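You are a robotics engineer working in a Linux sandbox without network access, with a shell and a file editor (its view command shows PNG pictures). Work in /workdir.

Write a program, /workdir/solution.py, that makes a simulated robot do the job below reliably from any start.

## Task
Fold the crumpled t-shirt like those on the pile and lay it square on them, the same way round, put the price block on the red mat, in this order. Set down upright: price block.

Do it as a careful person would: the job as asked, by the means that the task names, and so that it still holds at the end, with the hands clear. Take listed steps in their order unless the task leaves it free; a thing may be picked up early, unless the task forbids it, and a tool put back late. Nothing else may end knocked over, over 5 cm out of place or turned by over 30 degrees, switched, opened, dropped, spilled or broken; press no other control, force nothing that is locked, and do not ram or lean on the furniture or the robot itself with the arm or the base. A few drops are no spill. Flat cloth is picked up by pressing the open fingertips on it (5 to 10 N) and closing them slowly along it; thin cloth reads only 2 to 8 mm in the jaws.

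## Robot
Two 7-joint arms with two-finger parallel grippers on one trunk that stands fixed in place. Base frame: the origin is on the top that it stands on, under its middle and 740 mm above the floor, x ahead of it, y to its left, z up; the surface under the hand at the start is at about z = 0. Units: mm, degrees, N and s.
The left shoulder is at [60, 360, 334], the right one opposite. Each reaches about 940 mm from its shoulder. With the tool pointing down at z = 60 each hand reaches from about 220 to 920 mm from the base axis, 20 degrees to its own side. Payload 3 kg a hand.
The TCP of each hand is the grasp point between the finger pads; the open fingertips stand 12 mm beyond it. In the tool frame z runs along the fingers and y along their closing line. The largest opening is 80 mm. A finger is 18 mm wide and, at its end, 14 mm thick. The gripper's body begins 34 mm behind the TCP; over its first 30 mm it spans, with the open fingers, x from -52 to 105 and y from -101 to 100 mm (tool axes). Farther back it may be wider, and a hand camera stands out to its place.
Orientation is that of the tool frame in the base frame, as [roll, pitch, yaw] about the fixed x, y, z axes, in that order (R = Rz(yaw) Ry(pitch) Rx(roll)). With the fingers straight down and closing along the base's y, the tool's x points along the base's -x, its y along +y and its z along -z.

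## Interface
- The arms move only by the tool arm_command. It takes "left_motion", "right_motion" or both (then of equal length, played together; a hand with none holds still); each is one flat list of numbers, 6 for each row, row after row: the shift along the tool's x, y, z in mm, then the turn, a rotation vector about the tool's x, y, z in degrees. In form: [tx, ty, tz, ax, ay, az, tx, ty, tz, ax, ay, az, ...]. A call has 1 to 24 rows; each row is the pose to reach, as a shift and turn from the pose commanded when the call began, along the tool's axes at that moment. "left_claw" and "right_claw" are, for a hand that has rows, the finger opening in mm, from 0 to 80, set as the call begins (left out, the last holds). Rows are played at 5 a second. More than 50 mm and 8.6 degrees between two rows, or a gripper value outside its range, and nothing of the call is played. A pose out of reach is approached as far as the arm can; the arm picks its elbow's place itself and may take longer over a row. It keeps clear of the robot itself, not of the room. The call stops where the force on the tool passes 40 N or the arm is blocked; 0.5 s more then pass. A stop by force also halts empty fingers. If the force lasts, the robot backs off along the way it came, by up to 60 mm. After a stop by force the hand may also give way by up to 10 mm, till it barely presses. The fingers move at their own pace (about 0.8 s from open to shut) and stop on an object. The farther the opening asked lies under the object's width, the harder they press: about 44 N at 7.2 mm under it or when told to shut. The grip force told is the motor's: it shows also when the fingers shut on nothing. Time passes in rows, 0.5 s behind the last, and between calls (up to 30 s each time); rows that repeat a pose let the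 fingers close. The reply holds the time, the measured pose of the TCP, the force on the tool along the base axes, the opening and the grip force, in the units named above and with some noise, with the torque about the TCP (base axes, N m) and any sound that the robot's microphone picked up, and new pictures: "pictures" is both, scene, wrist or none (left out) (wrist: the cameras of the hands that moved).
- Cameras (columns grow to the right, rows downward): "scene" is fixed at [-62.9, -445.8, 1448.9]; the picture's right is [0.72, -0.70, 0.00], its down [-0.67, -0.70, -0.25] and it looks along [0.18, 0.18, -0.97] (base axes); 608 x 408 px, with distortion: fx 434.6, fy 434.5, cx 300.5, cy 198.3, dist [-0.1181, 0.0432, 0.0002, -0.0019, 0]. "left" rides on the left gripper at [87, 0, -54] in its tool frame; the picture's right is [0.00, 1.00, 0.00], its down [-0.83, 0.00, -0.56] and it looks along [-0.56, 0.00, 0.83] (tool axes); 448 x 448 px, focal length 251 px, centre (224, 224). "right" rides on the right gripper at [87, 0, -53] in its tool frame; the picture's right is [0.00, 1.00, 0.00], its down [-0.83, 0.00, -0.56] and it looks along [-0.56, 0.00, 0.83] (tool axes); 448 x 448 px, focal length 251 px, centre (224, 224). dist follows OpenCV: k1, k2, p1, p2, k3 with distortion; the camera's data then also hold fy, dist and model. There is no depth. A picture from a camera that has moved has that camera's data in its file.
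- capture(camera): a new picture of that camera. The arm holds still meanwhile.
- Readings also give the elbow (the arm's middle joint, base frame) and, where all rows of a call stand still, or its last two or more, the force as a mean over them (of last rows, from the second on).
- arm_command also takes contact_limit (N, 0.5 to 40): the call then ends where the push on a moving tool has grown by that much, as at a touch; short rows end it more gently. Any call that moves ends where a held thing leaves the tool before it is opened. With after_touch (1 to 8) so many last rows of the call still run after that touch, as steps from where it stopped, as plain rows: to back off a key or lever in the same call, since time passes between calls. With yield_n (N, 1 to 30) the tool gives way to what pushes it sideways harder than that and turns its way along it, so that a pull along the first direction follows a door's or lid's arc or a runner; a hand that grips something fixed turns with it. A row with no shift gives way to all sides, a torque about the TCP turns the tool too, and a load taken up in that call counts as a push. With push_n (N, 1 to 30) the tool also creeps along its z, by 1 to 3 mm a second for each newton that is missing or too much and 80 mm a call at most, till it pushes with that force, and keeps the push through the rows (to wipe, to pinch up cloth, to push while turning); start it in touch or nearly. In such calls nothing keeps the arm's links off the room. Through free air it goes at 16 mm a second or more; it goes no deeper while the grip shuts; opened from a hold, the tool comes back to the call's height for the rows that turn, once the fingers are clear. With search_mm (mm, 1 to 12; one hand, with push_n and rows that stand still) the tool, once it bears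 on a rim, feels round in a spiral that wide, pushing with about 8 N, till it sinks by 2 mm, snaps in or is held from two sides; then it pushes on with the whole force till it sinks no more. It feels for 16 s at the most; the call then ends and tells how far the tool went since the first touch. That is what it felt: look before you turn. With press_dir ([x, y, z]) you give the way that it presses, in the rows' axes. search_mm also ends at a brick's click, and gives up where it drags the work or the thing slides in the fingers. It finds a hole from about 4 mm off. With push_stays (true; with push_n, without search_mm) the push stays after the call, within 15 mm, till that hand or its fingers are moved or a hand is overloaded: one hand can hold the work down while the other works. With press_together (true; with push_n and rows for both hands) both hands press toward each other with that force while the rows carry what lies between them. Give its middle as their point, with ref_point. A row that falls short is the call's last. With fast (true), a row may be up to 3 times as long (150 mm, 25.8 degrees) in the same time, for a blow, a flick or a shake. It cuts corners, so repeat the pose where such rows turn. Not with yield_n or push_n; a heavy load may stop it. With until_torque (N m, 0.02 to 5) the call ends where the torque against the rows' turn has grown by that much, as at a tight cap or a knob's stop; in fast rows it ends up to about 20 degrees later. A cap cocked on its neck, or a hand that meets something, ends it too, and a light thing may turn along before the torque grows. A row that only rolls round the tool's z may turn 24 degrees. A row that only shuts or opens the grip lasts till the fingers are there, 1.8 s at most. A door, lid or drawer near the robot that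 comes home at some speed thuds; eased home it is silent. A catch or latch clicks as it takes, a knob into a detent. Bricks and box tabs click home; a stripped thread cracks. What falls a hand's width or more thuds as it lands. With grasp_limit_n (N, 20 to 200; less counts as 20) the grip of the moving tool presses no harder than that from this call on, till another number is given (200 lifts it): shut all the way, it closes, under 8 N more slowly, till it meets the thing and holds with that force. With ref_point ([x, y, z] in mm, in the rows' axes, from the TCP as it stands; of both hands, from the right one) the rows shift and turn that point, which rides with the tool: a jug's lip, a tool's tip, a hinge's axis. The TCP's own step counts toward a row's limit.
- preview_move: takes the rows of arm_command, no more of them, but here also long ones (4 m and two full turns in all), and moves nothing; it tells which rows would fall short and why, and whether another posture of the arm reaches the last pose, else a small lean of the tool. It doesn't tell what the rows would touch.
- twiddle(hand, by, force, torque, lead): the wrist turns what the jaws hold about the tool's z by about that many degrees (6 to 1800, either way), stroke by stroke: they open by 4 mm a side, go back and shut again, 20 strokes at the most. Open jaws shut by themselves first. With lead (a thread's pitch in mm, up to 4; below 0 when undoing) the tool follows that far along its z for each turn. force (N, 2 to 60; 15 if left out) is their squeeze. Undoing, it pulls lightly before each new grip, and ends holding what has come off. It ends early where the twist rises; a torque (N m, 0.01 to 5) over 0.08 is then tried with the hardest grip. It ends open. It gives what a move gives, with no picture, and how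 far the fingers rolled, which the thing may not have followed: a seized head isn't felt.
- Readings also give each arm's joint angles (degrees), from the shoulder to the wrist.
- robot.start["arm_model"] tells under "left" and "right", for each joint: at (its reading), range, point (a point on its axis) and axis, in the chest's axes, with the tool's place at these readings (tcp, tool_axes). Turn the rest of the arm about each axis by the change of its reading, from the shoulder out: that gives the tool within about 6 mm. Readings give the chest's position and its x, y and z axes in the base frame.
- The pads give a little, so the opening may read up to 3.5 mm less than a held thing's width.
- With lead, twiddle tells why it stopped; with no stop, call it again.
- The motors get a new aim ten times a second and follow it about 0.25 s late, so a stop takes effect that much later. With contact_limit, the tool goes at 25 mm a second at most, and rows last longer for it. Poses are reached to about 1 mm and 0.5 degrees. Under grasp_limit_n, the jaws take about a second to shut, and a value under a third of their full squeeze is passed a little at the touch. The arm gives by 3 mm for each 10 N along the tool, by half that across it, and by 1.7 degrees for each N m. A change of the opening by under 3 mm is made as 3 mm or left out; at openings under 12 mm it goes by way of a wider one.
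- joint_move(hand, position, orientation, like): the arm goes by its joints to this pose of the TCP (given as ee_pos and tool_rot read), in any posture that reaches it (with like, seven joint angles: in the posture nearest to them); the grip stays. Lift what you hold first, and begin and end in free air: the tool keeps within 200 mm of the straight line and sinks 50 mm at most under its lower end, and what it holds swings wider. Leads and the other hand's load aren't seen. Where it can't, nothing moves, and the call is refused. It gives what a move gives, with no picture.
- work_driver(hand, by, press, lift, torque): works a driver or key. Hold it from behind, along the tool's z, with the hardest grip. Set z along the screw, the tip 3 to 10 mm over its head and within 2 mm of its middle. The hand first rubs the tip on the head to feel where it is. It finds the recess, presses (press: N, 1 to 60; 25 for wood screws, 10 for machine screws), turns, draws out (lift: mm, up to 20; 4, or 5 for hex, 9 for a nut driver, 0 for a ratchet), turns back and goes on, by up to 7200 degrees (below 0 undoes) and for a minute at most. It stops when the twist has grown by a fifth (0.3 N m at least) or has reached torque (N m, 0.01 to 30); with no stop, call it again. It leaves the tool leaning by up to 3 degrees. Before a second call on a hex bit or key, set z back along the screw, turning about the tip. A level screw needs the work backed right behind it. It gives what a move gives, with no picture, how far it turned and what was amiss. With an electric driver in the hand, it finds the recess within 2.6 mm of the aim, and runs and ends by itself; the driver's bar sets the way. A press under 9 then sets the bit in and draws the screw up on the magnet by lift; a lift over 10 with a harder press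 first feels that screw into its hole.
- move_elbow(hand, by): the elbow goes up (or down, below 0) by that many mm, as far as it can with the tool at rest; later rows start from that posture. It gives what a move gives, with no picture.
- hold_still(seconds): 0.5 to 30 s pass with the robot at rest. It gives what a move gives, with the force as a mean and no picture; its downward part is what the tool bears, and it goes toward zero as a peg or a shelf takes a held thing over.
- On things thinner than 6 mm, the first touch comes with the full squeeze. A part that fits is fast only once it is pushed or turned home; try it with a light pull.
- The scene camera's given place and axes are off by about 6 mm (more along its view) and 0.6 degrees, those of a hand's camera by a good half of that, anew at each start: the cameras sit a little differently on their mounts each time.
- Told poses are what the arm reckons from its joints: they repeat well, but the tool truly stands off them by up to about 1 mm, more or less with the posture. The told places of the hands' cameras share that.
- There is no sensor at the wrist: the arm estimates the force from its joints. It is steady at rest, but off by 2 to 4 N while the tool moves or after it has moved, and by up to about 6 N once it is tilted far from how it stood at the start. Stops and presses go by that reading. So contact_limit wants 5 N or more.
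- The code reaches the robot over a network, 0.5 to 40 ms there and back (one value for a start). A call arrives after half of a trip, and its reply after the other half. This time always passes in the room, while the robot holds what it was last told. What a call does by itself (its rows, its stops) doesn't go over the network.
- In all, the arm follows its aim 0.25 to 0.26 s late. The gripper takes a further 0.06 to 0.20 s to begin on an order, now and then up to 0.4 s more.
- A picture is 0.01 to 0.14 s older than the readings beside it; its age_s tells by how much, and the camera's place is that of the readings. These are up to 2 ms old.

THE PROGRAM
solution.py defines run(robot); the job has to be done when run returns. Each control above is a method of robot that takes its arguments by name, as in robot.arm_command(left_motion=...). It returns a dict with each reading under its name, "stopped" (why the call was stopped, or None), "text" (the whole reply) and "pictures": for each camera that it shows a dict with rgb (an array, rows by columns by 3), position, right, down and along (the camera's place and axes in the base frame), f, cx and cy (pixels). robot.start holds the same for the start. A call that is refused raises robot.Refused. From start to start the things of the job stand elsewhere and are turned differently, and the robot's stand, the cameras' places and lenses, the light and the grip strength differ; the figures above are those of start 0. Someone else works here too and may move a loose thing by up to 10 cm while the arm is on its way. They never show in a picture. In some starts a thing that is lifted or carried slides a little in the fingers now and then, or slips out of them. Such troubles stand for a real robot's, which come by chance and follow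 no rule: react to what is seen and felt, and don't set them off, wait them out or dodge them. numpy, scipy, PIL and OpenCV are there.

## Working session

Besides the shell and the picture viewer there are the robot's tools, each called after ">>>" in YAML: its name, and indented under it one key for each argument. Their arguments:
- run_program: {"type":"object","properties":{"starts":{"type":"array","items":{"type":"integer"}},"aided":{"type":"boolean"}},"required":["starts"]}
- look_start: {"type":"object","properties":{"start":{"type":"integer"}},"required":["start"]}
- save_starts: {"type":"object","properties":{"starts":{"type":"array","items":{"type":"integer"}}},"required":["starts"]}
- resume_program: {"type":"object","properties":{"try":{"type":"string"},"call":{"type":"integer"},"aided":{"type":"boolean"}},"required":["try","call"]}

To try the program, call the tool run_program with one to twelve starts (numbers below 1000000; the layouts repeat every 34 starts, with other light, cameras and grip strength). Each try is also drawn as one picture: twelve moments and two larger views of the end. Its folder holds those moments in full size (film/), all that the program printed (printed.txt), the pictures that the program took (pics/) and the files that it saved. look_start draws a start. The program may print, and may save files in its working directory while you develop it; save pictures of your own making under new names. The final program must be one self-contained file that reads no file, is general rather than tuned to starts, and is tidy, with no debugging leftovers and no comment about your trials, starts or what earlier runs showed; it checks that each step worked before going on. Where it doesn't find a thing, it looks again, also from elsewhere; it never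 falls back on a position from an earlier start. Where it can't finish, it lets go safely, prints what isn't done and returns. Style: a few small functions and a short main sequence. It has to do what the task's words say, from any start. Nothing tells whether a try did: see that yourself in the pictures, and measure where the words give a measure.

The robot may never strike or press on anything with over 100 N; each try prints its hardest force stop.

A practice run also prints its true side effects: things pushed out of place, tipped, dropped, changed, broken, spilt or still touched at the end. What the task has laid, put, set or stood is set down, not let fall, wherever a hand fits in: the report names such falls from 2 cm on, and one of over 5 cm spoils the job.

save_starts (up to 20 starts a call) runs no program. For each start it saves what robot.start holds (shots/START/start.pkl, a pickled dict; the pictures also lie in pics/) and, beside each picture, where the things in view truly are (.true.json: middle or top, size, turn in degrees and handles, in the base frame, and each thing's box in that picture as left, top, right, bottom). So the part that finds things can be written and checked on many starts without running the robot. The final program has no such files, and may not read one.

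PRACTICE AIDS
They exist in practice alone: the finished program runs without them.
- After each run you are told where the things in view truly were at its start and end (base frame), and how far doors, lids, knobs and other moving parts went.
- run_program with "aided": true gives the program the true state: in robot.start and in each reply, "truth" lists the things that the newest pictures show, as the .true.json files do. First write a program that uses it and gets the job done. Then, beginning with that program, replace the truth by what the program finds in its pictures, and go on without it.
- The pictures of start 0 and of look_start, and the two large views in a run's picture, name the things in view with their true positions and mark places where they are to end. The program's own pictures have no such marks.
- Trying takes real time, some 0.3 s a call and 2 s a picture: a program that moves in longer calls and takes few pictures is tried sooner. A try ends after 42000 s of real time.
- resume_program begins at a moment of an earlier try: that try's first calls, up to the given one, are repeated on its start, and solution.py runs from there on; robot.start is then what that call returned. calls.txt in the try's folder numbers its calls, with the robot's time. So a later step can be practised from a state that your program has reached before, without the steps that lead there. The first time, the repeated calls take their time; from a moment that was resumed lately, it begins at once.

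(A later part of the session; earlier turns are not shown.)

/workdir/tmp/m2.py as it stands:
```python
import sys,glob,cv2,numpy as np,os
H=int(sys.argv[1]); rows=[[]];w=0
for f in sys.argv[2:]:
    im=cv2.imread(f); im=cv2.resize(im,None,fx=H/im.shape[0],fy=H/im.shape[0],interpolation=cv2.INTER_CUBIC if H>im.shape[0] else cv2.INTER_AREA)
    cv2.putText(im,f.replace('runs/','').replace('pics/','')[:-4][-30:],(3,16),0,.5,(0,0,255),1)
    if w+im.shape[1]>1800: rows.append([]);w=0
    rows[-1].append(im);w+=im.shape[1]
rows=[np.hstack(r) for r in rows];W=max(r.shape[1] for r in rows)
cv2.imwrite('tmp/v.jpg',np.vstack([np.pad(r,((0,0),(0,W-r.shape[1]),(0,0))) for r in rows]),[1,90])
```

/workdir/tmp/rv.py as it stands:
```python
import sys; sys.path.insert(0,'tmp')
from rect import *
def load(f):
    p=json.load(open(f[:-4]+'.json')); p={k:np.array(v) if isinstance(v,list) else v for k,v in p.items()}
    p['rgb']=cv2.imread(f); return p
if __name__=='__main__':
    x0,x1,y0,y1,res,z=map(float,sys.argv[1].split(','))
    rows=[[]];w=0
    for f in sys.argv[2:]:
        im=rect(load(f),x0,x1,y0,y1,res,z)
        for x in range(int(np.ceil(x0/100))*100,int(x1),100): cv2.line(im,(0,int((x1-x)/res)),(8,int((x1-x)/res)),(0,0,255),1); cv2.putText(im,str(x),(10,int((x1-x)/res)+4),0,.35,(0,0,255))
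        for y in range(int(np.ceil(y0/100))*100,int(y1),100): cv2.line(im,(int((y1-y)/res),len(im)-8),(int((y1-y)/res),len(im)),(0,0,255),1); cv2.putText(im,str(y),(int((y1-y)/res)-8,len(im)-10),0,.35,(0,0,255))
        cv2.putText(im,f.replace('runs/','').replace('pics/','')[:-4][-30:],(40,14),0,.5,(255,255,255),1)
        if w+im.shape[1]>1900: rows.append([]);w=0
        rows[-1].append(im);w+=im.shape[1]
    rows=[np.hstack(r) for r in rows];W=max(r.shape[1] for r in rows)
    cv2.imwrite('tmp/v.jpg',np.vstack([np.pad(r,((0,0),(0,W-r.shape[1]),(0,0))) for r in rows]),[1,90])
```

View /workdir/tmp/v.jpg

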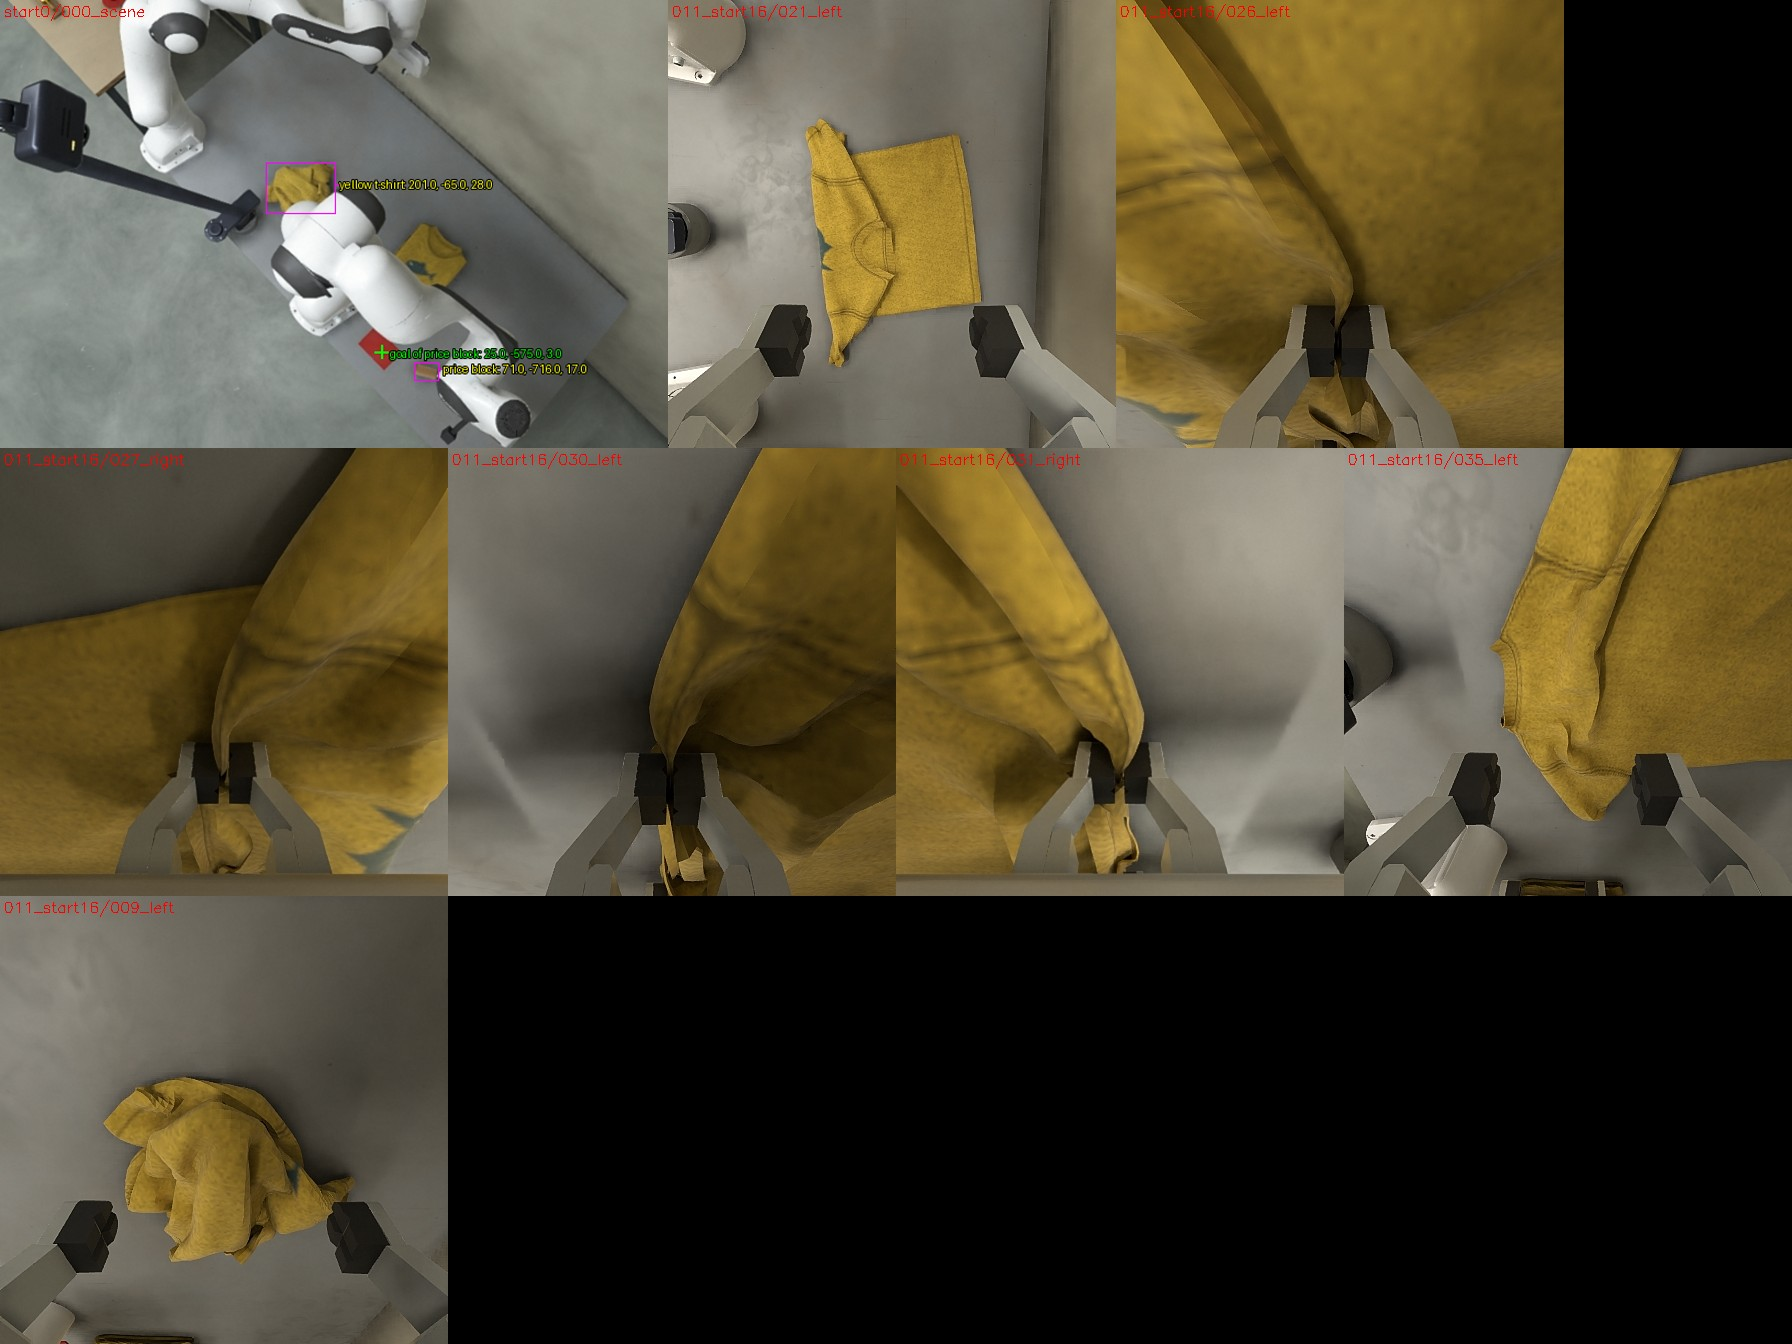

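```bash
cd /workdir; python tmp/m2.py 300 shots/{0,1,3,2,5,7,17,20,9,10,12,23,25,13,28,33}/pics/000_scene.png; grep shot runs/011_start*/log.txt | cut -c1-200 | tail -32
```

```text
runs/011_start0/log.txt:21 shot left [([[520, 164, 2], [548, -147, 3], [285, -254, 1], [288, 197, 1]], [370.0, -27.0, 3.0], 0.63, 28.0)]
runs/011_start0/log.txt:23 shot left [([[416, 112, 5], [399, -138, 7], [290, -242, 14], [256, 196, 17]], [226.0, -28.0, 9.0], 0.43, 52.0)]
runs/011_start0/log.txt:26 shot left [([[424, 117, 3], [403, -144, 6], [288, -244, 14], [246, 197, 17]], [171.0, -35.0, 8.0], 0.49, 43.0)]
runs/011_start13/log.txt:7 shot left [([[338, 29, 2], [354, -66, 1], [373, -92, 1], [378, 94, 1]], [493.0, -61.0, 3.0], 0.22, 62.0)]
runs/011_start13/log.txt:16 shot left [([[543, 161, 2], [543, -160, 4], [285, -239, 2], [294, 225, 12]], [377.0, -9.0, 6.0], 0.68, 25.0)]
runs/011_start13/log.txt:22 shot left [([[199, 159, 436], [201, -158, 443], [238, -181, 90], [238, 190, 99]], [210.0, -14.0, 28.0], 0.13, 449.0)]
runs/011_start13/log.txt:23 shot right [([[199, 159, 436], [201, -158, 443], [241, -182, 91], [239, 191, 99]], [213.0, -14.0, 28.0], 0.14, 449.0)]
runs/011_start13/log.txt:27 shot left [([[591, 158, 8], [595, -160, 12], [289, -179, 1], [282, 209, 4]], [204.0, -20.0, 4.0], 0.9, 34.0)]
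runs/011_start14/log.txt:7 shot left [([[336, 7, 2], [377, -81, 2], [403, -98, 1], [342, 79, 1]], [514.0, -13.0, 2.0], 0.21, 63.0)]
runs/011_start14/log.txt:16 shot left [([[528, 168, 2], [561, -150, 2], [289, -256, 5], [277, 189, 4]], [383.0, -30.0, 6.0], 0.68, 26.0)]
runs/011_start14/log.txt:20 shot left [([[527, 163, 10], [559, -148, 6], [286, -258, 1], [277, 188, 4]], [366.0, -31.0, 3.0], 0.64, 26.0)]
runs/011_start14/log.txt:22 shot left [([[458, 20, 9], [437, -77, 7], [269, -252, 18], [273, 187, 13]], [230.0, -32.0, 7.0], 0.52, 47.0)]
runs/011_start14/log.txt:25 shot left [([[463, 22, 8], [441, -78, 4], [252, -258, 19], [261, 189, 13]], [190.0, -28.0, 18.0], 0.58, 43.0)]
runs/011_start16/log.txt:7 shot left [([[334, 8, 2], [376, -81, 2], [400, -98, 1], [349, 81, 1]], [514.0, -20.0, 3.0], 0.21, 64.0)]
runs/011_start16/log.txt:16 shot left [([[519, 181, 4], [568, -132, 2], [289, -255, 1], [275, 193, 5]], [401.0, -35.0, 7.0], 0.68, 27.0)]
runs/011_start16/log.txt:20 shot left [([[520, 181, 4], [567, -132, 2], [290, -251, 1], [287, 190, 8]], [391.0, -38.0, 14.0], 0.65, 29.0)]
runs/011_start16/log.txt:21 shot right [([[520, 181, 4], [567, -132, 2], [290, -251, 1], [287, 190, 8]], [391.0, -38.0, 14.0], 0.65, 29.0)]
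runs/011_start16/log.txt:23 shot left [([[520, 180, 3], [568, -132, 2], [264, -259, 20], [268, 192, 11]], [213.0, -37.0, 18.0], 0.82, 33.0)]
runs/011_start16/log.txt:24 shot right [([[520, 180, 3], [568, -132, 2], [263, -260, 17], [268, 192, 11]], [213.0, -37.0, 18.0], 0.83, 33.0)]
runs/011_start16/log.txt:27 shot left [([[520, 180, 3], [568, -132, 2], [258, -264, 15], [267, 192, 11]], [164.0, -39.0, 2.0], 0.86, 31.0)]
runs/011_start19/log.txt:7 shot left [([[334, 22, 2], [359, -72, 2], [381, -95, 1], [365, 91, 1]], [497.0, -48.0, 3.0], 0.21, 63.0)]
runs/011_start19/log.txt:16 shot left [([[561, 168, 2], [528, -153, 2], [280, -203, 10], [319, 252, 1]], [379.0, 20.0, 6.0], 0.68, 26.0)]
runs/011_start19/log.txt:22 shot left [([[198, 160, 435], [196, -155, 438], [208, -179, 83], [201, 171, 101]], [181.0, -6.0, 19.0], 0.16, 443.0)]
runs/011_start19/log.txt:23 shot right [([[198, 160, 435], [196, -155, 438], [207, -179, 83], [203, 173, 101]], [179.0, -6.0, 19.0], 0.16, 443.0)]
runs/011_start19/log.txt:27 shot left [([[590, 159, 2], [595, -159, 10], [314, -178, 1], [306, 172, 1]], [200.0, -11.0, 5.0], 0.85, 36.0)]
runs/011_start8/log.txt:7 shot left [([[335, 14, 2], [367, -75, 2], [399, -95, 1], [352, 83, 1]], [506.0, -35.0, 3.0], 0.21, 62.0)]
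runs/011_start8/log.txt:16 shot left [([[503, 157, 2], [547, -156, 2], [289, -262, 1], [253, 164, 1]], [382.0, -42.0, 6.0], 0.65, 31.0)]
runs/011_start8/log.txt:20 shot left [([[513, 158, 2], [559, -154, 2], [295, -258, 1], [263, 161, 1]], [399.0, -44.0, 6.0], 0.64, 31.0)]
runs/011_start8/log.txt:21 shot right [([[513, 158, 2], [559, -154, 2], [295, -258, 1], [263, 161, 1]], [399.0, -44.0, 6.0], 0.64, 31.0)]
runs/011_start8/log.txt:23 shot left [([[513, 158, 2], [559, -154, 2], [295, -258, 1], [263, 161, 1]], [398.0, -44.0, 6.0], 0.64, 31.0)]
runs/011_start8/log.txt:24 shot right [([[513, 158, 2], [559, -154, 2], [295, -258, 1], [263, 161, 1]], [398.0, -44.0, 6.0], 0.64, 31.0)]
runs/011_start8/log.txt:27 shot left [([[513, 158, 2], [559, -154, 2], [295, -258, 1], [263, 161, 1]], [398.0, -44.0, 6.0], 0.64, 31.0)]
```

View /workdir/tmp/v.jpg

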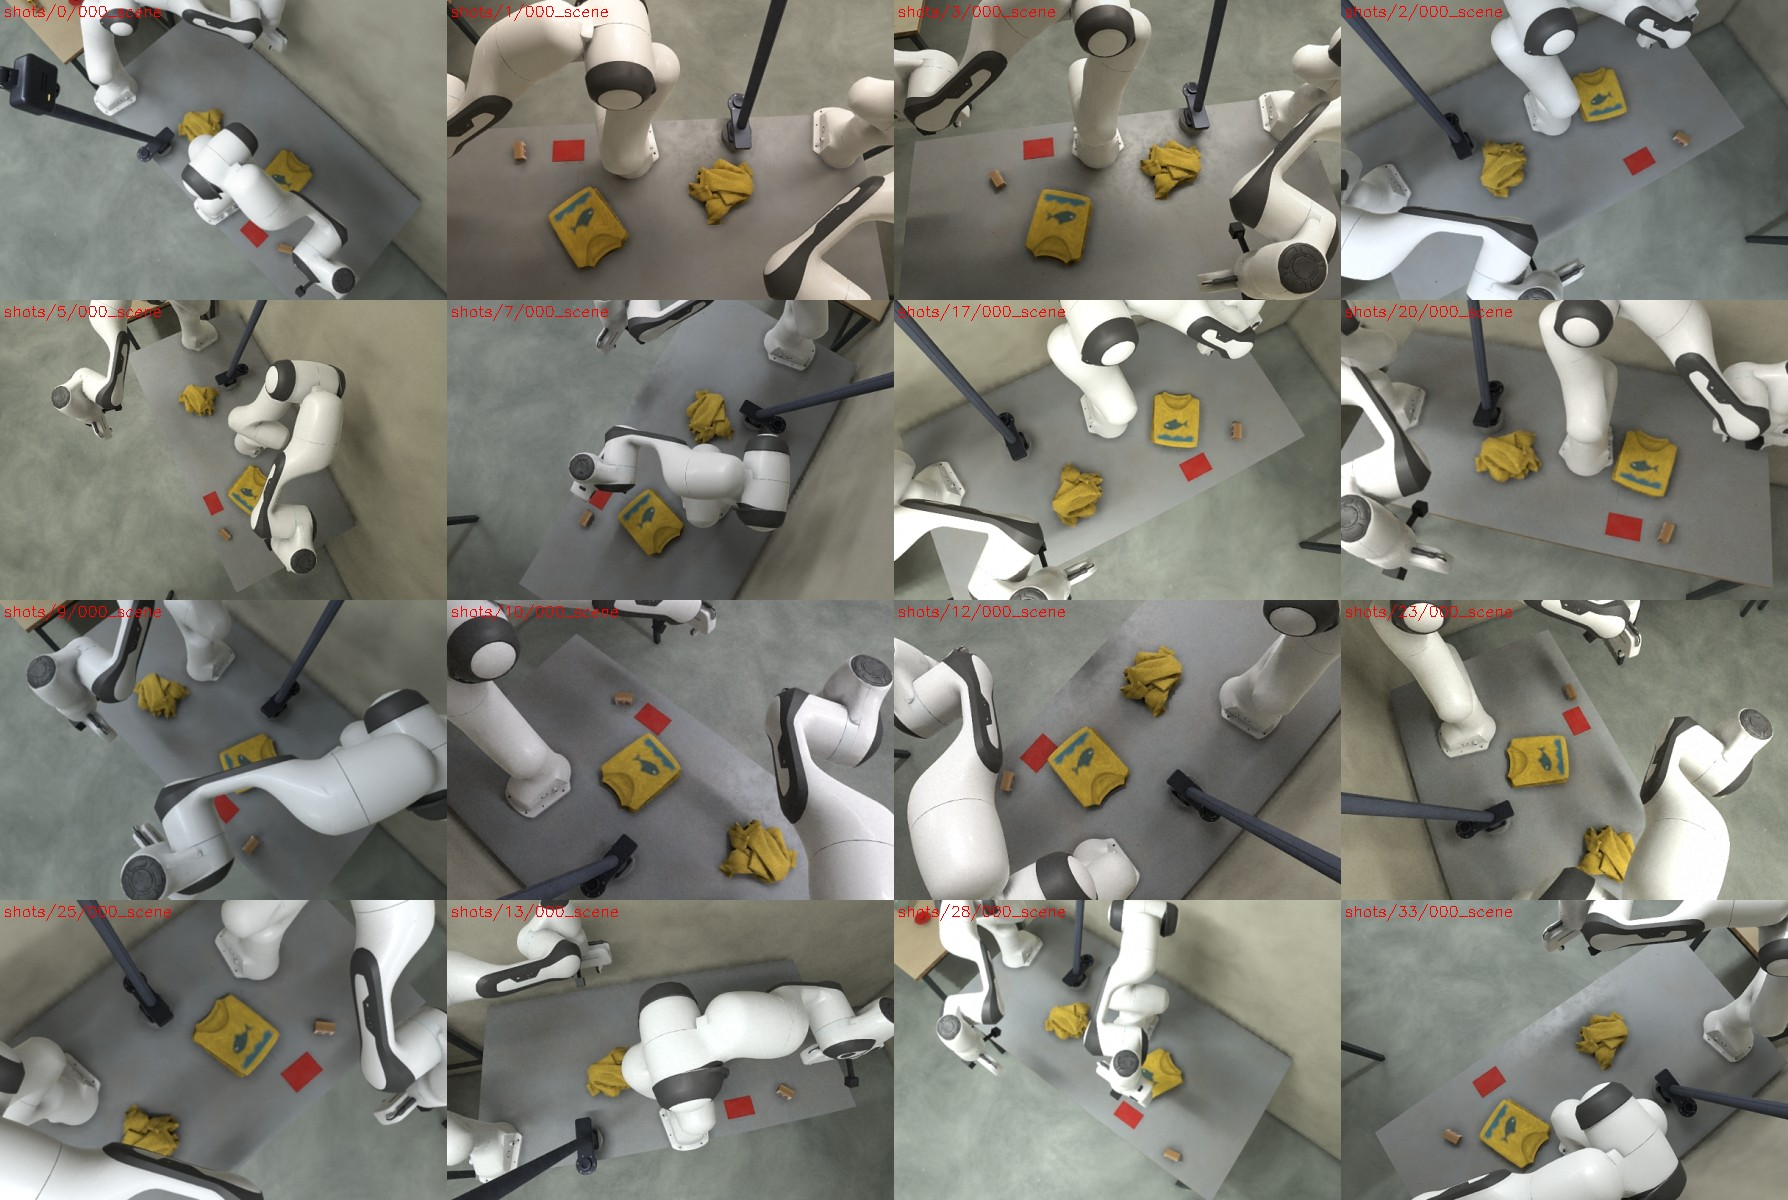

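```bash
cd /workdir; ls runs/011_start{13,14,19,8}/pics runs/009_start14/pics runs/010_start14/pics runs/006_start17/pics | grep png | tr '\n' ' '; python tmp/rv.py 230,580,-180,180,0.6,3 runs/011_start13/pics/009_left.png runs/011_start16/pics/009_left.png runs/011_start19/pics/009_left.png; cp tmp/v.jpg tmp/a.jpg; python tmp/rv.py 100,650,-320,320,1.05,3 runs/011_start{13,14,19}/pics/021_left.png runs/011_start16/pics/035_left.png $(ls runs/011_start13/pics/*_left.png | tail -1) $(ls runs/011_start19/pics/*_left.png | tail -1); python -c "
import cv2,numpy as np
a=cv2.imread('tmp/a.jpg');b=cv2.imread('tmp/v.jpg');W=max(a.shape[1],b.shape[1])
cv2.imwrite('tmp/v.jpg',np.vstack([np.pad(r,((0,0),(0,W-r.shape[1]),(0,0))) for r in (a,b)]))"
```

```text
000_left.png 000_right.png 000_scene.png 008_left.png 009_right.png 012_left.png 013_right.png 014_scene.png 016_left.png 017_right.png 018_scene.png 045_scene.png 062_left.png 079_left.png 081_left.png 106_right.png 113_right.png 116_left.png 117_right.png 118_scene.png 120_scene.png 126_right.png 128_right.png 000_left.png 000_right.png 000_scene.png 009_left.png 021_left.png 029_left.png 030_right.png 035_left.png 000_left.png 000_right.png 000_scene.png 009_left.png 021_left.png 026_left.png 028_left.png 032_left.png 000_left.png 000_right.png 000_scene.png 009_left.png 021_left.png 029_left.png 030_right.png 035_left.png 000_left.png 000_right.png 000_scene.png 009_left.png 020_left.png 026_left.png 027_right.png 029_left.png 030_right.png 034_left.png 
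```

View /workdir/tmp/v.jpg

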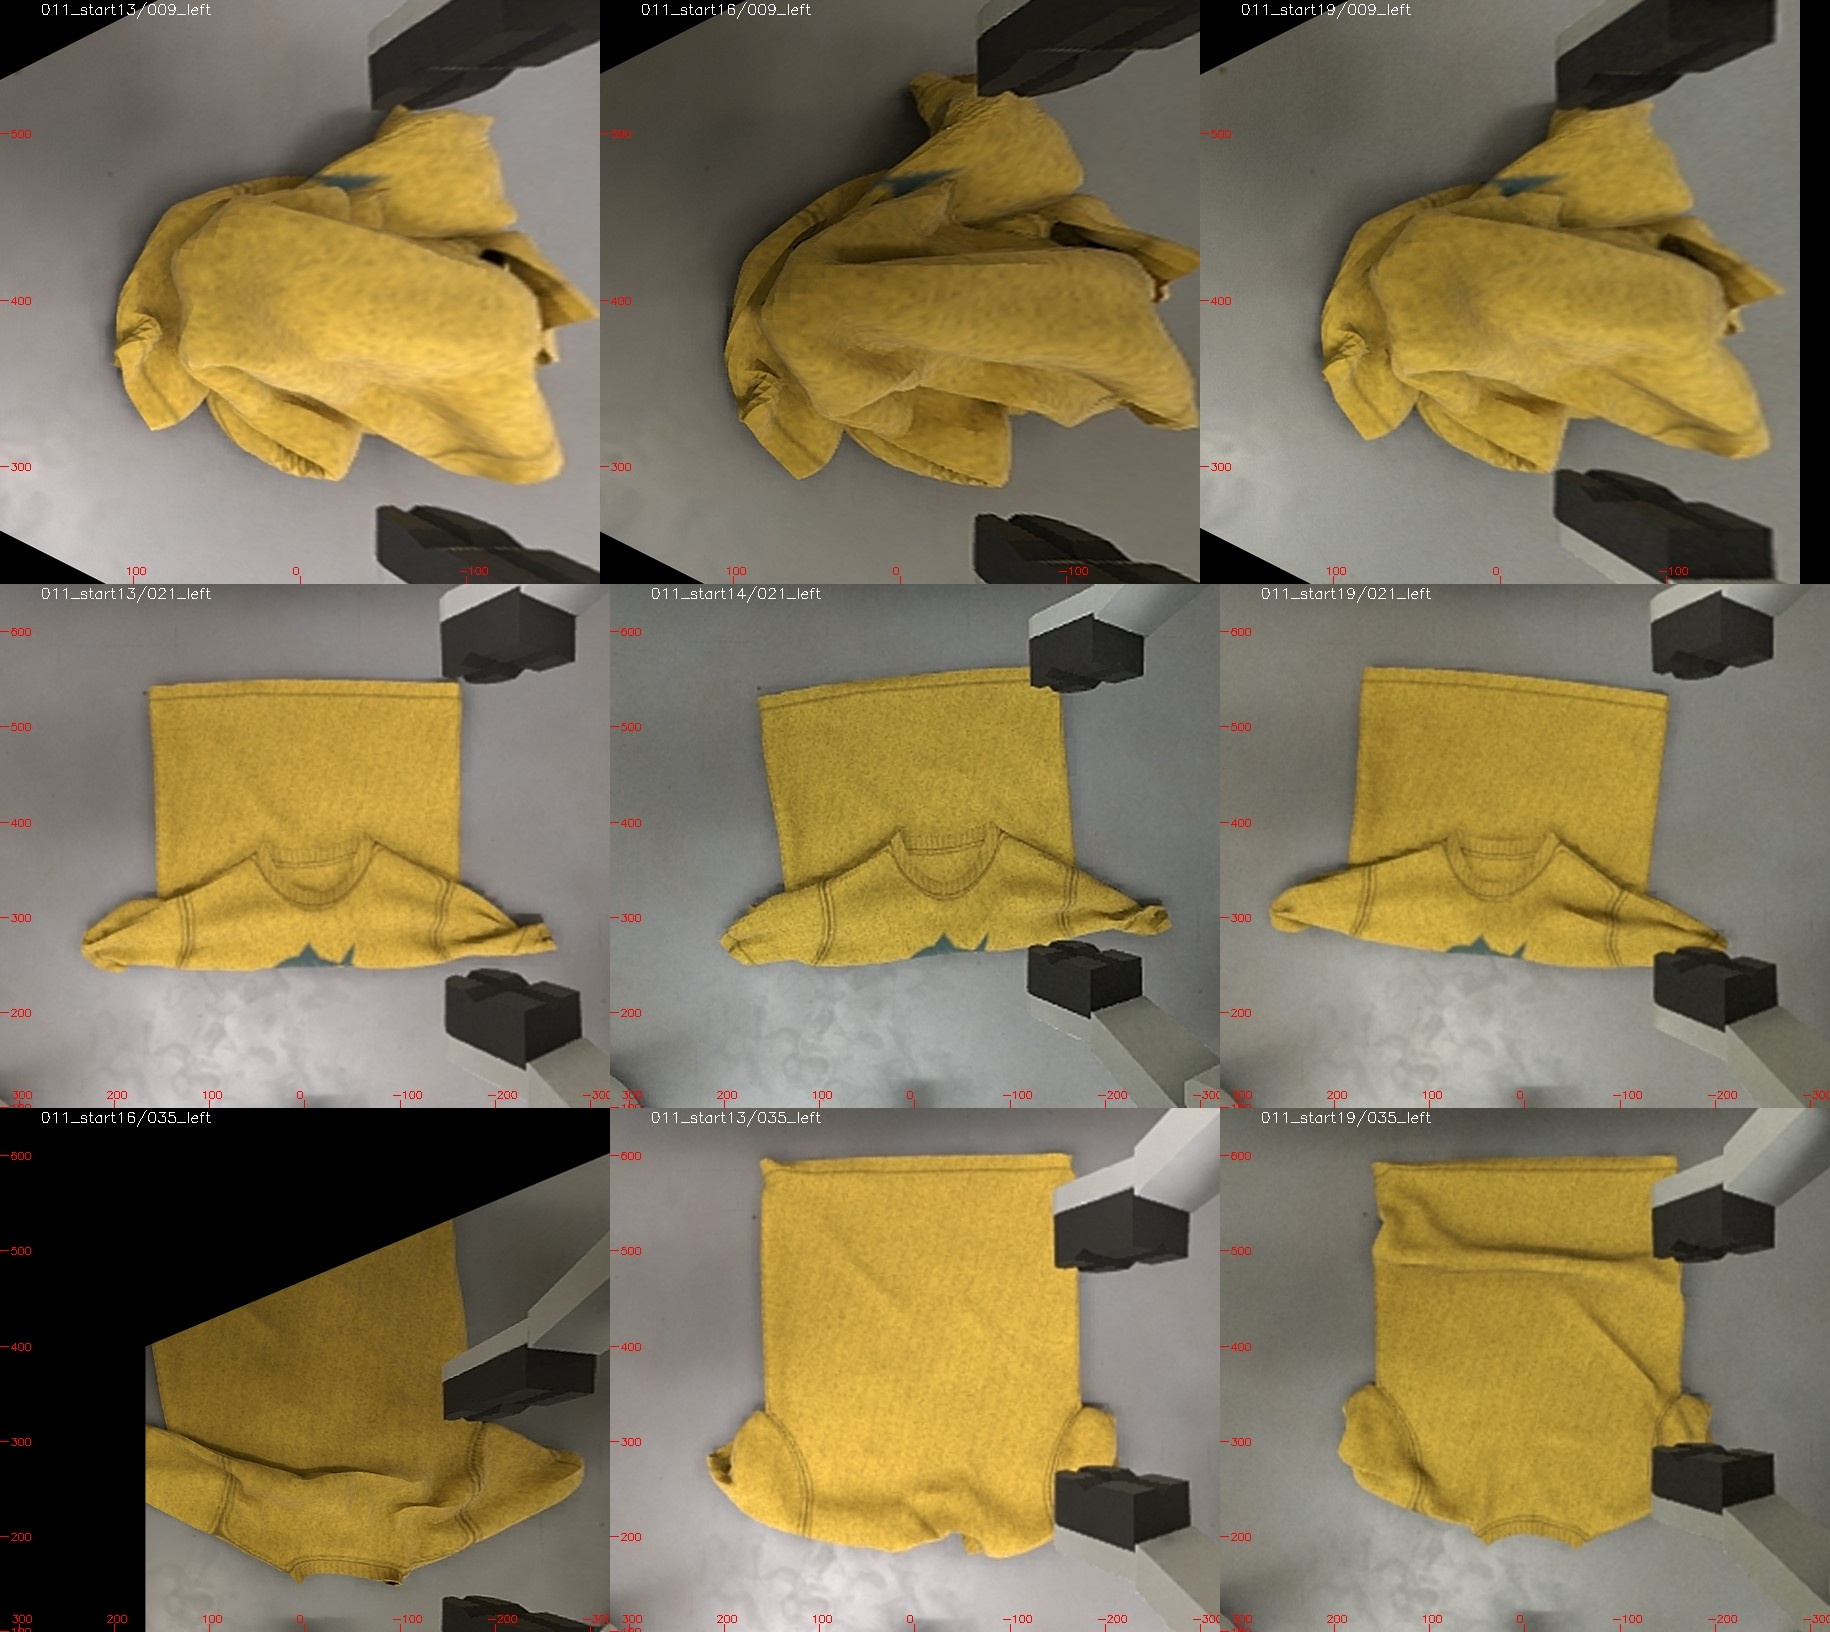

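```bash
cd /workdir; python - <<'E'
import pickle,numpy as np
for i in range(34):
    s=pickle.load(open(f'shots/{i}/start.pkl','rb'))
    print(i,np.round(s['left_ee_pos']).astype(int),round(s['left_tool_rot'][2]),np.round(s['right_ee_pos']).astype(int),round(s['right_tool_rot'][2]),np.round(s['left_joint angles']).astype(int),np.round(s['right_joint angles']).astype(int))
print(s.keys()); print(s['arm_model']['left']); print(s['pictures']['left'].keys())
E
python tmp/m2.py 448 shots/{1,3,10,17,20,25,2,33}/pics/000_{left,right}.png
```

```text
0 [557 -60 356] -180 [  70 -780  300] -180 [34 17  7 92 -2 71 42] [-86 -20  -3 145  -1  55 -88]
1 [544 -36 347] -180 [  69 -780  335] -180 [ 36  13   4 100  -1  68  40] [-83 -22  -6 142  -3  61 -87]
2 [ 69 780 270] -180 [553  90 335] -180 [-89 -17   0 147   0  50 -89] [37 21  6 90 -2 70 44]
3 [553 -90 340] -180 [  69 -779  323] -180 [37 21  6 89 -2 70 44] [-86 -22  -3 143  -1  59 -88]
4 [570 -98 295] -180 [ 193 -758  286] 180 [38 26  5 88 -2 66 43] [-67 -19  -5 146  -2  53 -70]
5 [192 758 326] 180 [630  29 279] 180 [-38 -25 -31 142 -15  61 -60] [30 28  5 88 -3 65 36]
6 [534  -3 356] -180 [  68 -779  240] 180 [ 37   8   0 105   0  67  38] [-86 -14  -3 149  -1  45 -88]
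7 [364 497 266] 180 [556  65 312] 180 [-27 -34   3 162   2  52 -26] [37 19  4 96 -1 65 42]
8 [549 -36 359] -180 [ 193 -758  319] 180 [36 13  4 97 -1 70 40] [-66 -21  -5 143  -2  58 -70]
9 [610 141 347] -180 [ 526 -300  302] -180 [ 16   7   5 107  -1  66  22] [  3 -11   4 136   1  55   7]
10 [594 252 312] -180 [ 493 -196  344] -180 [  7   1   5 121   0  58  12] [ 12 -15   8 133   2  62  19]
11 [554 -76 289] -180 [  69 -780  348] -180 [39 21  3 96 -1 63 42] [-78 -23 -10 140  -4  63 -85]
12 [611 230 312] -180 [ 619 -188  285] -180 [  8   4   5 116   0  60  14] [ 11   9   6 114  -1  57  18]
13 [ 511 -100  331] 180 [  69 -780  332] -180 [34 17 13 96 -4 67 48] [-88 -22  -1 142   0  60 -88]
14 [553 -88 336] -180 [  69 -780  276] -180 [37 21  6 90 -2 70 44] [-87 -18  -2 147  -1  51 -88]
15 [ 562 -112  315] 180 [ 193 -758  266] -180 [42 26  2 85 -1 69 44] [-72 -17   1 148   0  49 -72]
16 [547 -58 294] -180 [  69 -780  278] -180 [ 36  18   5 100  -2  62  42] [-90 -18   1 147   0  51 -89]
17 [ 69 780 261] -180 [485  22 332] 180 [-90 -16   1 148   0  49 -89] [ 37   4   5 114   0  62  42]
18 [542  -8 337] 180 [ 193 -759  368] -180 [ 32  10   5 105  -1  65  38] [-72 -24   1 138   0  66 -72]
19 [519 -32 289] -180 [  69 -780  277] 180 [ 37  12   3 110  -1  58  41] [-89 -18   0 147   0  51 -89]
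20 [ 69 780 291] 180 [556  62 331] 180 [-89 -19   0 146   0  54 -89] [37 18  4 94 -1 68 41]
21 [325 421 342] 180 [554  85 296] 180 [ -1 -55 -10 162  -9  73  -4] [38 22  5 94 -2 64 43]
22 [485  -3 260] 180 [  68 -780  346] 180 [ 36   6   5 122  -1  52  41] [-83 -23  -6 140  -3  63 -87]
23 [569 287 323] 180 [ 573 -160  295] 180 [  5  -5   3 126   0  59   8] [ 16   3   5 121   0  56  22]
24 [356 550 258] 180 [636  72 281] 180 [-34 -29   1 159   1  50 -33] [36 34  1 78 -1 69 37]
25 [595 297 284] -180 [ 602 -182  318] -180 [  5   2   2 124   0  54   7] [ 14   5   5 115   0  60  18]
26 [485 -21 261] -180 [  69 -780  368] -180 [ 37   8   5 119  -1  53  43] [-88 -24  -1 138   0  66 -88]
27 [ 70 780 367] 180 [485  22 276] -180 [-88 -24  -1 138   0  66 -88] [ 36   7   6 118  -1  55  43]
28 [369 530 341] 180 [575  79 345] 180 [-29 -36   0 151   0  65 -29] [37 23  4 86 -2 72 41]
29 [556 -14 302] 180 [  69 -780  281] -180 [ 34  14   4 105  -1  61  38] [-84 -18  -5 146  -2  52 -87]
30 [580 -27 311] 180 [  69 -779  279] -180 [33 18  4 97 -2 65 38] [-89 -18   0 147   0  52 -89]
31 [374 558 329] 180 [557  58 300] -180 [-32 -31   0 150   0  62 -32] [37 19  4 98 -2 63 41]
32 [458 491 355] -180 [477  92 358] 180 [-17 -24  -1 140  -1  64 -18] [ -6  20  61 100 -18  71  59]
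33 [ 69 780 367] -180 [558  40 360] -180 [-88 -24  -1 138   0  66 -88] [35 15  4 95 -1 70 40]
dict_keys(['stopped', 'text', 'time_s', 'left_ee_pos', 'left_tool_rot', 'left_contact_force', 'left_torque', 'left_opening', 'left_gripper_force', 'left_joint angles', 'left_elbow', 'right_ee_pos', 'right_tool_rot', 'right_contact_force', 'right_torque', 'right_opening', 'right_gripper_force', 'right_joint angles', 'right_elbow', 'chest position', 'chest axes', 'pictures', 'arm_model'])
{'at': [-87.78, -23.83, -0.89, 138.05, -0.38, 65.8, -88.48], 'range': [[-164.0, 164.0], [-99.0, 99.0], [-164.0, 164.0], [6.0, 174.0], [-164.0, 164.0], [-33.0, 179.0], [-209.0, 119.0]], 'point': [[60.0, 360.0, 0.0], [60.0, 360.0, 0.0], [55.1, 232.4, 289.1], [56.7, 307.9, 322.4], [66.6, 691.8, 240.1], [66.6, 691.8, 240.1], [69.0, 779.7, 133.1]], 'axis': [[0.0, 0.0, -1.0], [-0.9993, 0.0387, 0.0], [0.0156, 0.4037, -0.9148], [-0.9997, 0.0244, -0.0063], [-0.0248, -0.9116, 0.4103], [-0.9996, 0.0272, -0.0002], [-0.0002, 0.0005, 1.0]], 'slides': [False, False, False, False, False, False, False], 'tcp': [69.0, 779.7, 33.1], 'tool_axes': [[-1.0, 0.0006, -0.0002], [0.0006, 1.0, -0.0005], [0.0002, -0.0005, -1.0]]}
dict_keys(['position', 'right', 'down', 'along', 'f', 'cx', 'cy', 'age_s', 'rgb'])
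```

View /workdir/tmp/v.jpg

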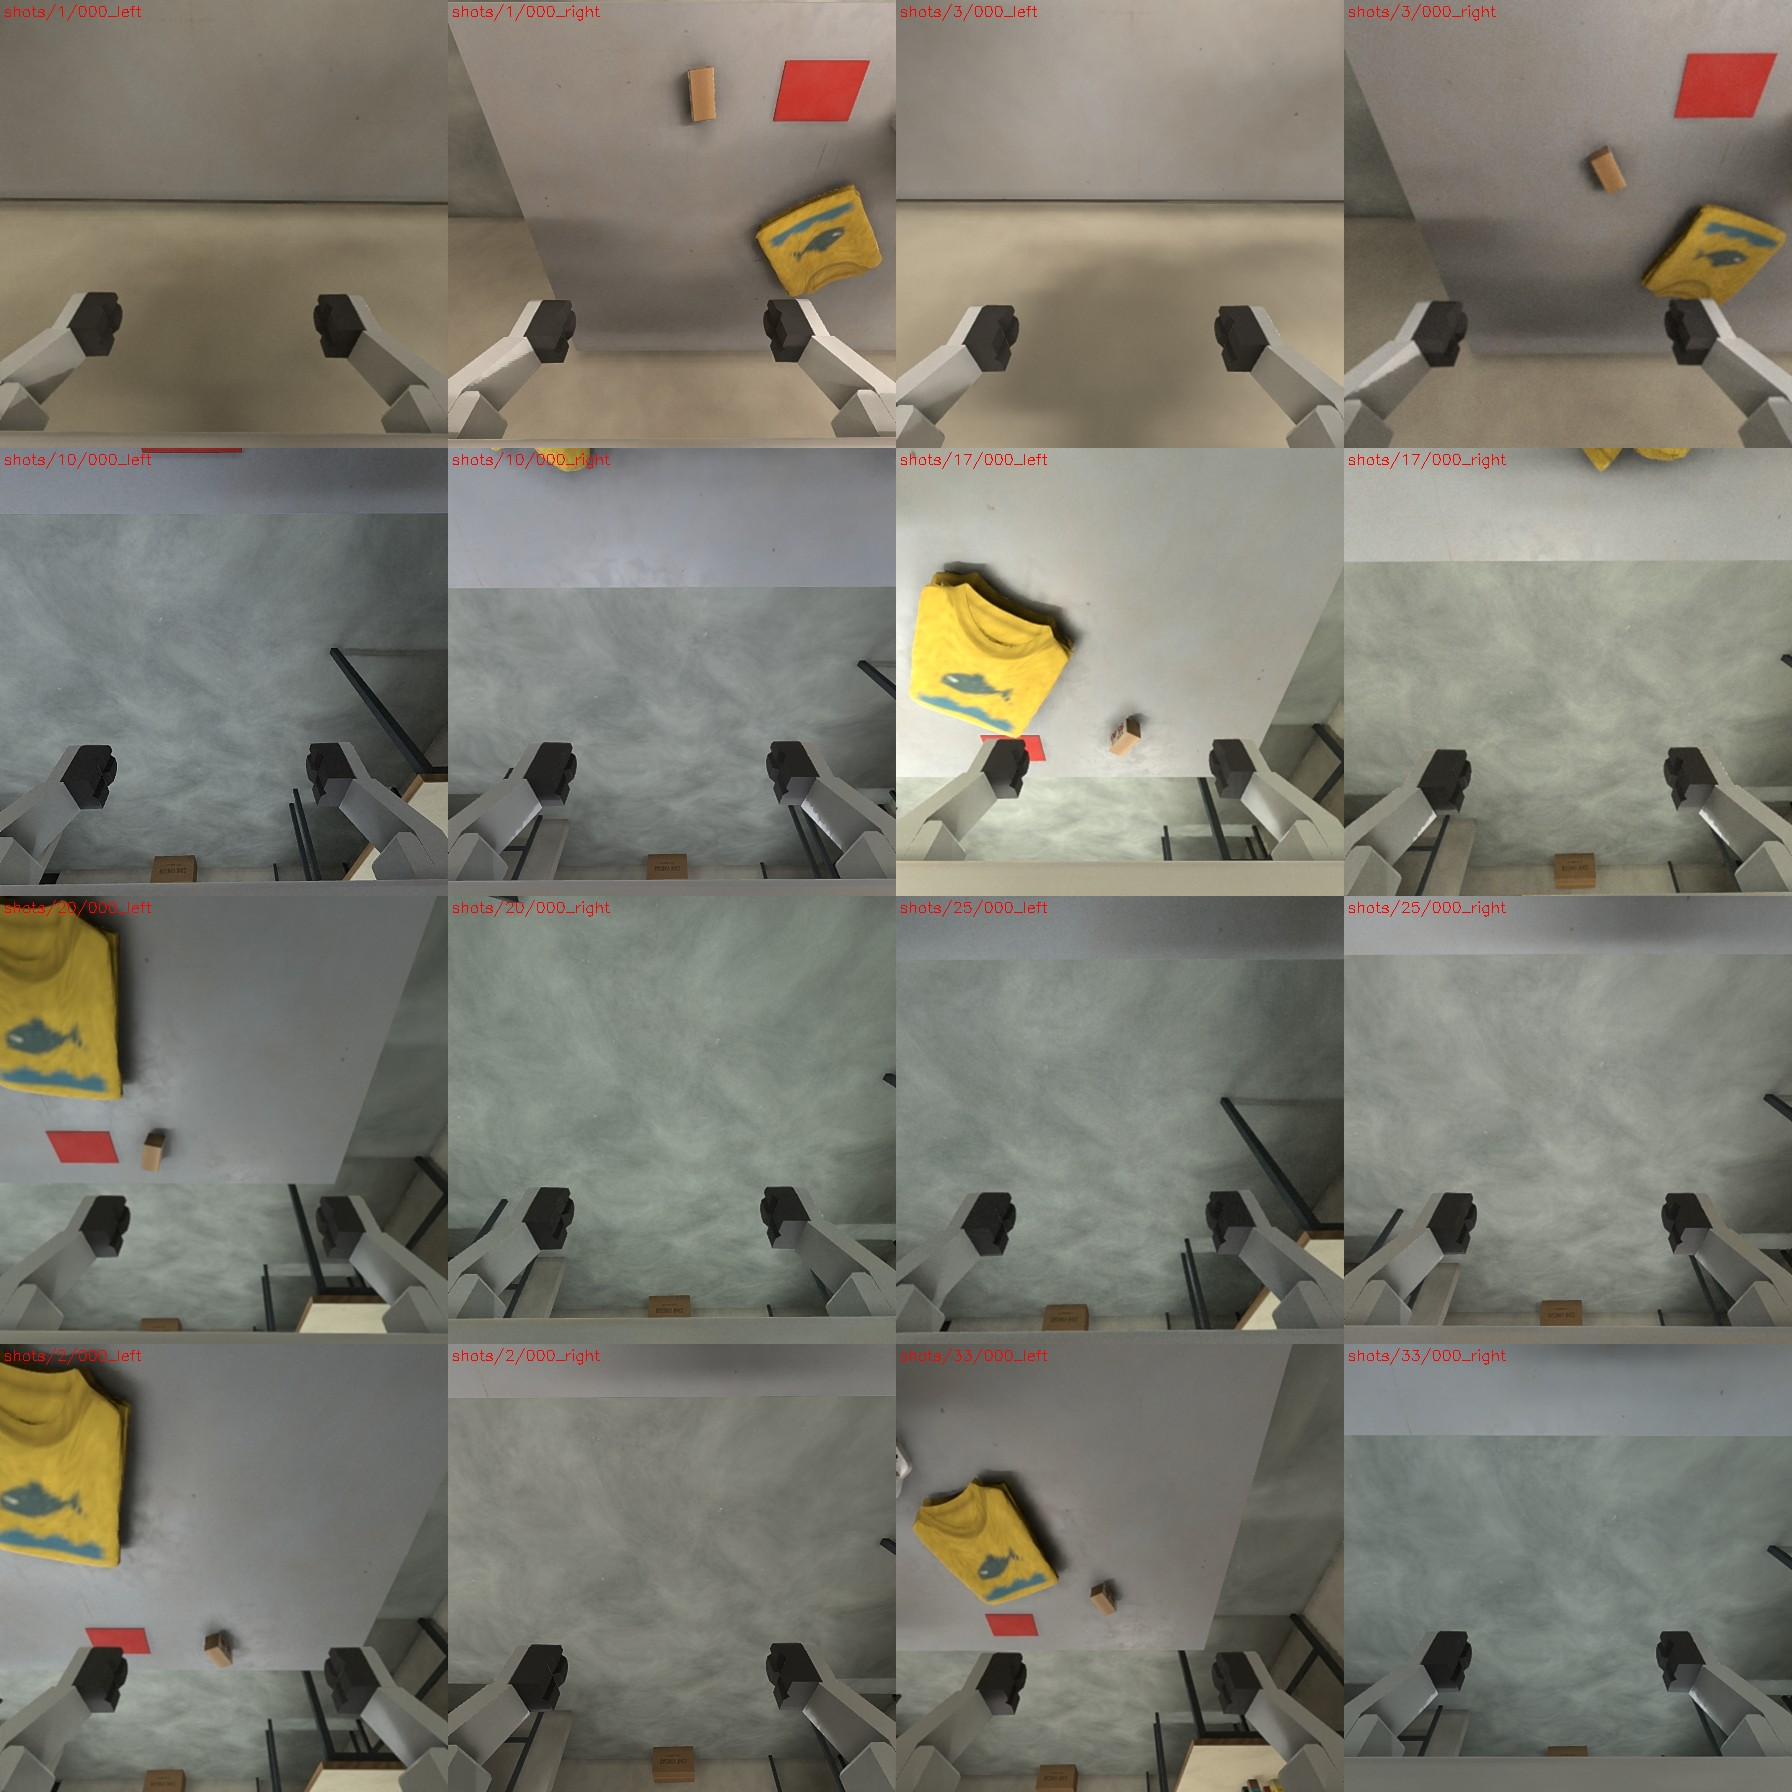

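```bash
cd /workdir; python tmp/rv.py -300,700,-800,750,2.5,0 shots/{9,10,12,23,25,7,21,28,32}/pics/000_scene.png; grep -h -A3 -i "pile\|stack" runs/011_start16/printed.txt runs/006_start17/printed.txt | head -20; python - <<'E'
import json
for i in (9,10,12,23,25,1,17):
    for t in json.load(open(f'shots/{i}/pics/000_scene.true.json'))['things']:
        if t['name']!='yellow t-shirt': print(i,{k:v for k,v in t.items() if k not in('box','tilt')})
E
```

```text
9 {'name': 'price block', 'centre': [453.0, 296.0, 17.0], 'size': [60.0, 30.0, 34.0], 'yaw': 5.0, 'foot_top_z': [0.0, 34.0]}
9 {'name': 'red mat', 'top': [425.0, 125.0, 3.0], 'size': [110.0, 75.0], 'yaw': 90.0}
10 {'name': 'price block', 'centre': [416.0, 347.0, 17.0], 'size': [60.0, 30.0, 34.0], 'yaw': -55.0, 'foot_top_z': [0.0, 34.0]}
10 {'name': 'red mat', 'top': [425.0, 225.0, 3.0], 'size': [110.0, 75.0], 'yaw': 90.0}
12 {'name': 'price block', 'centre': [436.0, 358.0, 17.0], 'size': [60.0, 30.0, 34.0], 'yaw': -60.0, 'foot_top_z': [0.0, 34.0]}
12 {'name': 'red mat', 'top': [425.0, 225.0, 3.0], 'size': [110.0, 75.0], 'yaw': 90.0}
12 {'name': 'folded yellow t-shirt', 'centre': [273.0, 151.0, 31.0], 'size': [189.0, 229.0, 21.0], 'yaw': 83.0, 'foot_top_z': [21.0, 42.0]}
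23 {'name': 'price block', 'centre': [456.0, 343.0, 17.0], 'size': [60.0, 30.0, 34.0], 'yaw': 89.0, 'foot_top_z': [0.0, 34.0]}
23 {'name': 'red mat', 'top': [425.0, 225.0, 3.0], 'size': [110.0, 75.0], 'yaw': 90.0}
25 {'name': 'price block', 'centre': [368.0, 365.0, 17.0], 'size': [60.0, 30.0, 34.0], 'yaw': -135.0, 'foot_top_z': [0.0, 34.0]}
25 {'name': 'red mat', 'top': [425.0, 225.0, 3.0], 'size': [110.0, 75.0], 'yaw': 90.0}
1 {'name': 'price block', 'centre': [25.0, -738.0, 17.0], 'size': [60.0, 30.0, 34.0], 'yaw': -172.0, 'foot_top_z': [0.0, 34.0]}
1 {'name': 'red mat', 'top': [25.0, -575.0, 3.0], 'size': [110.0, 75.0], 'yaw': -90.0}
17 {'name': 'price block', 'centre': [326.0, 787.0, 17.0], 'size': [60.0, 30.0, 34.0], 'yaw': 147.0, 'foot_top_z': [0.0, 34.0]}
17 {'name': 'red mat', 'top': [375.0, 575.0, 3.0], 'size': [110.0, 75.0], 'yaw': 90.0}
17 {'name': 'folded yellow t-shirt', 'centre': [177.0, 593.0, 31.0], 'size': [189.0, 229.0, 21.0], 'yaw': 58.0, 'foot_top_z': [21.0, 42.0]}
17 {'name': 'folded yellow t-shirt', 'centre': [168.0, 590.0, 10.0], 'size': [189.0, 229.0, 21.0], 'yaw': 55.0, 'foot_top_z': [-2.0, 22.0]}
```

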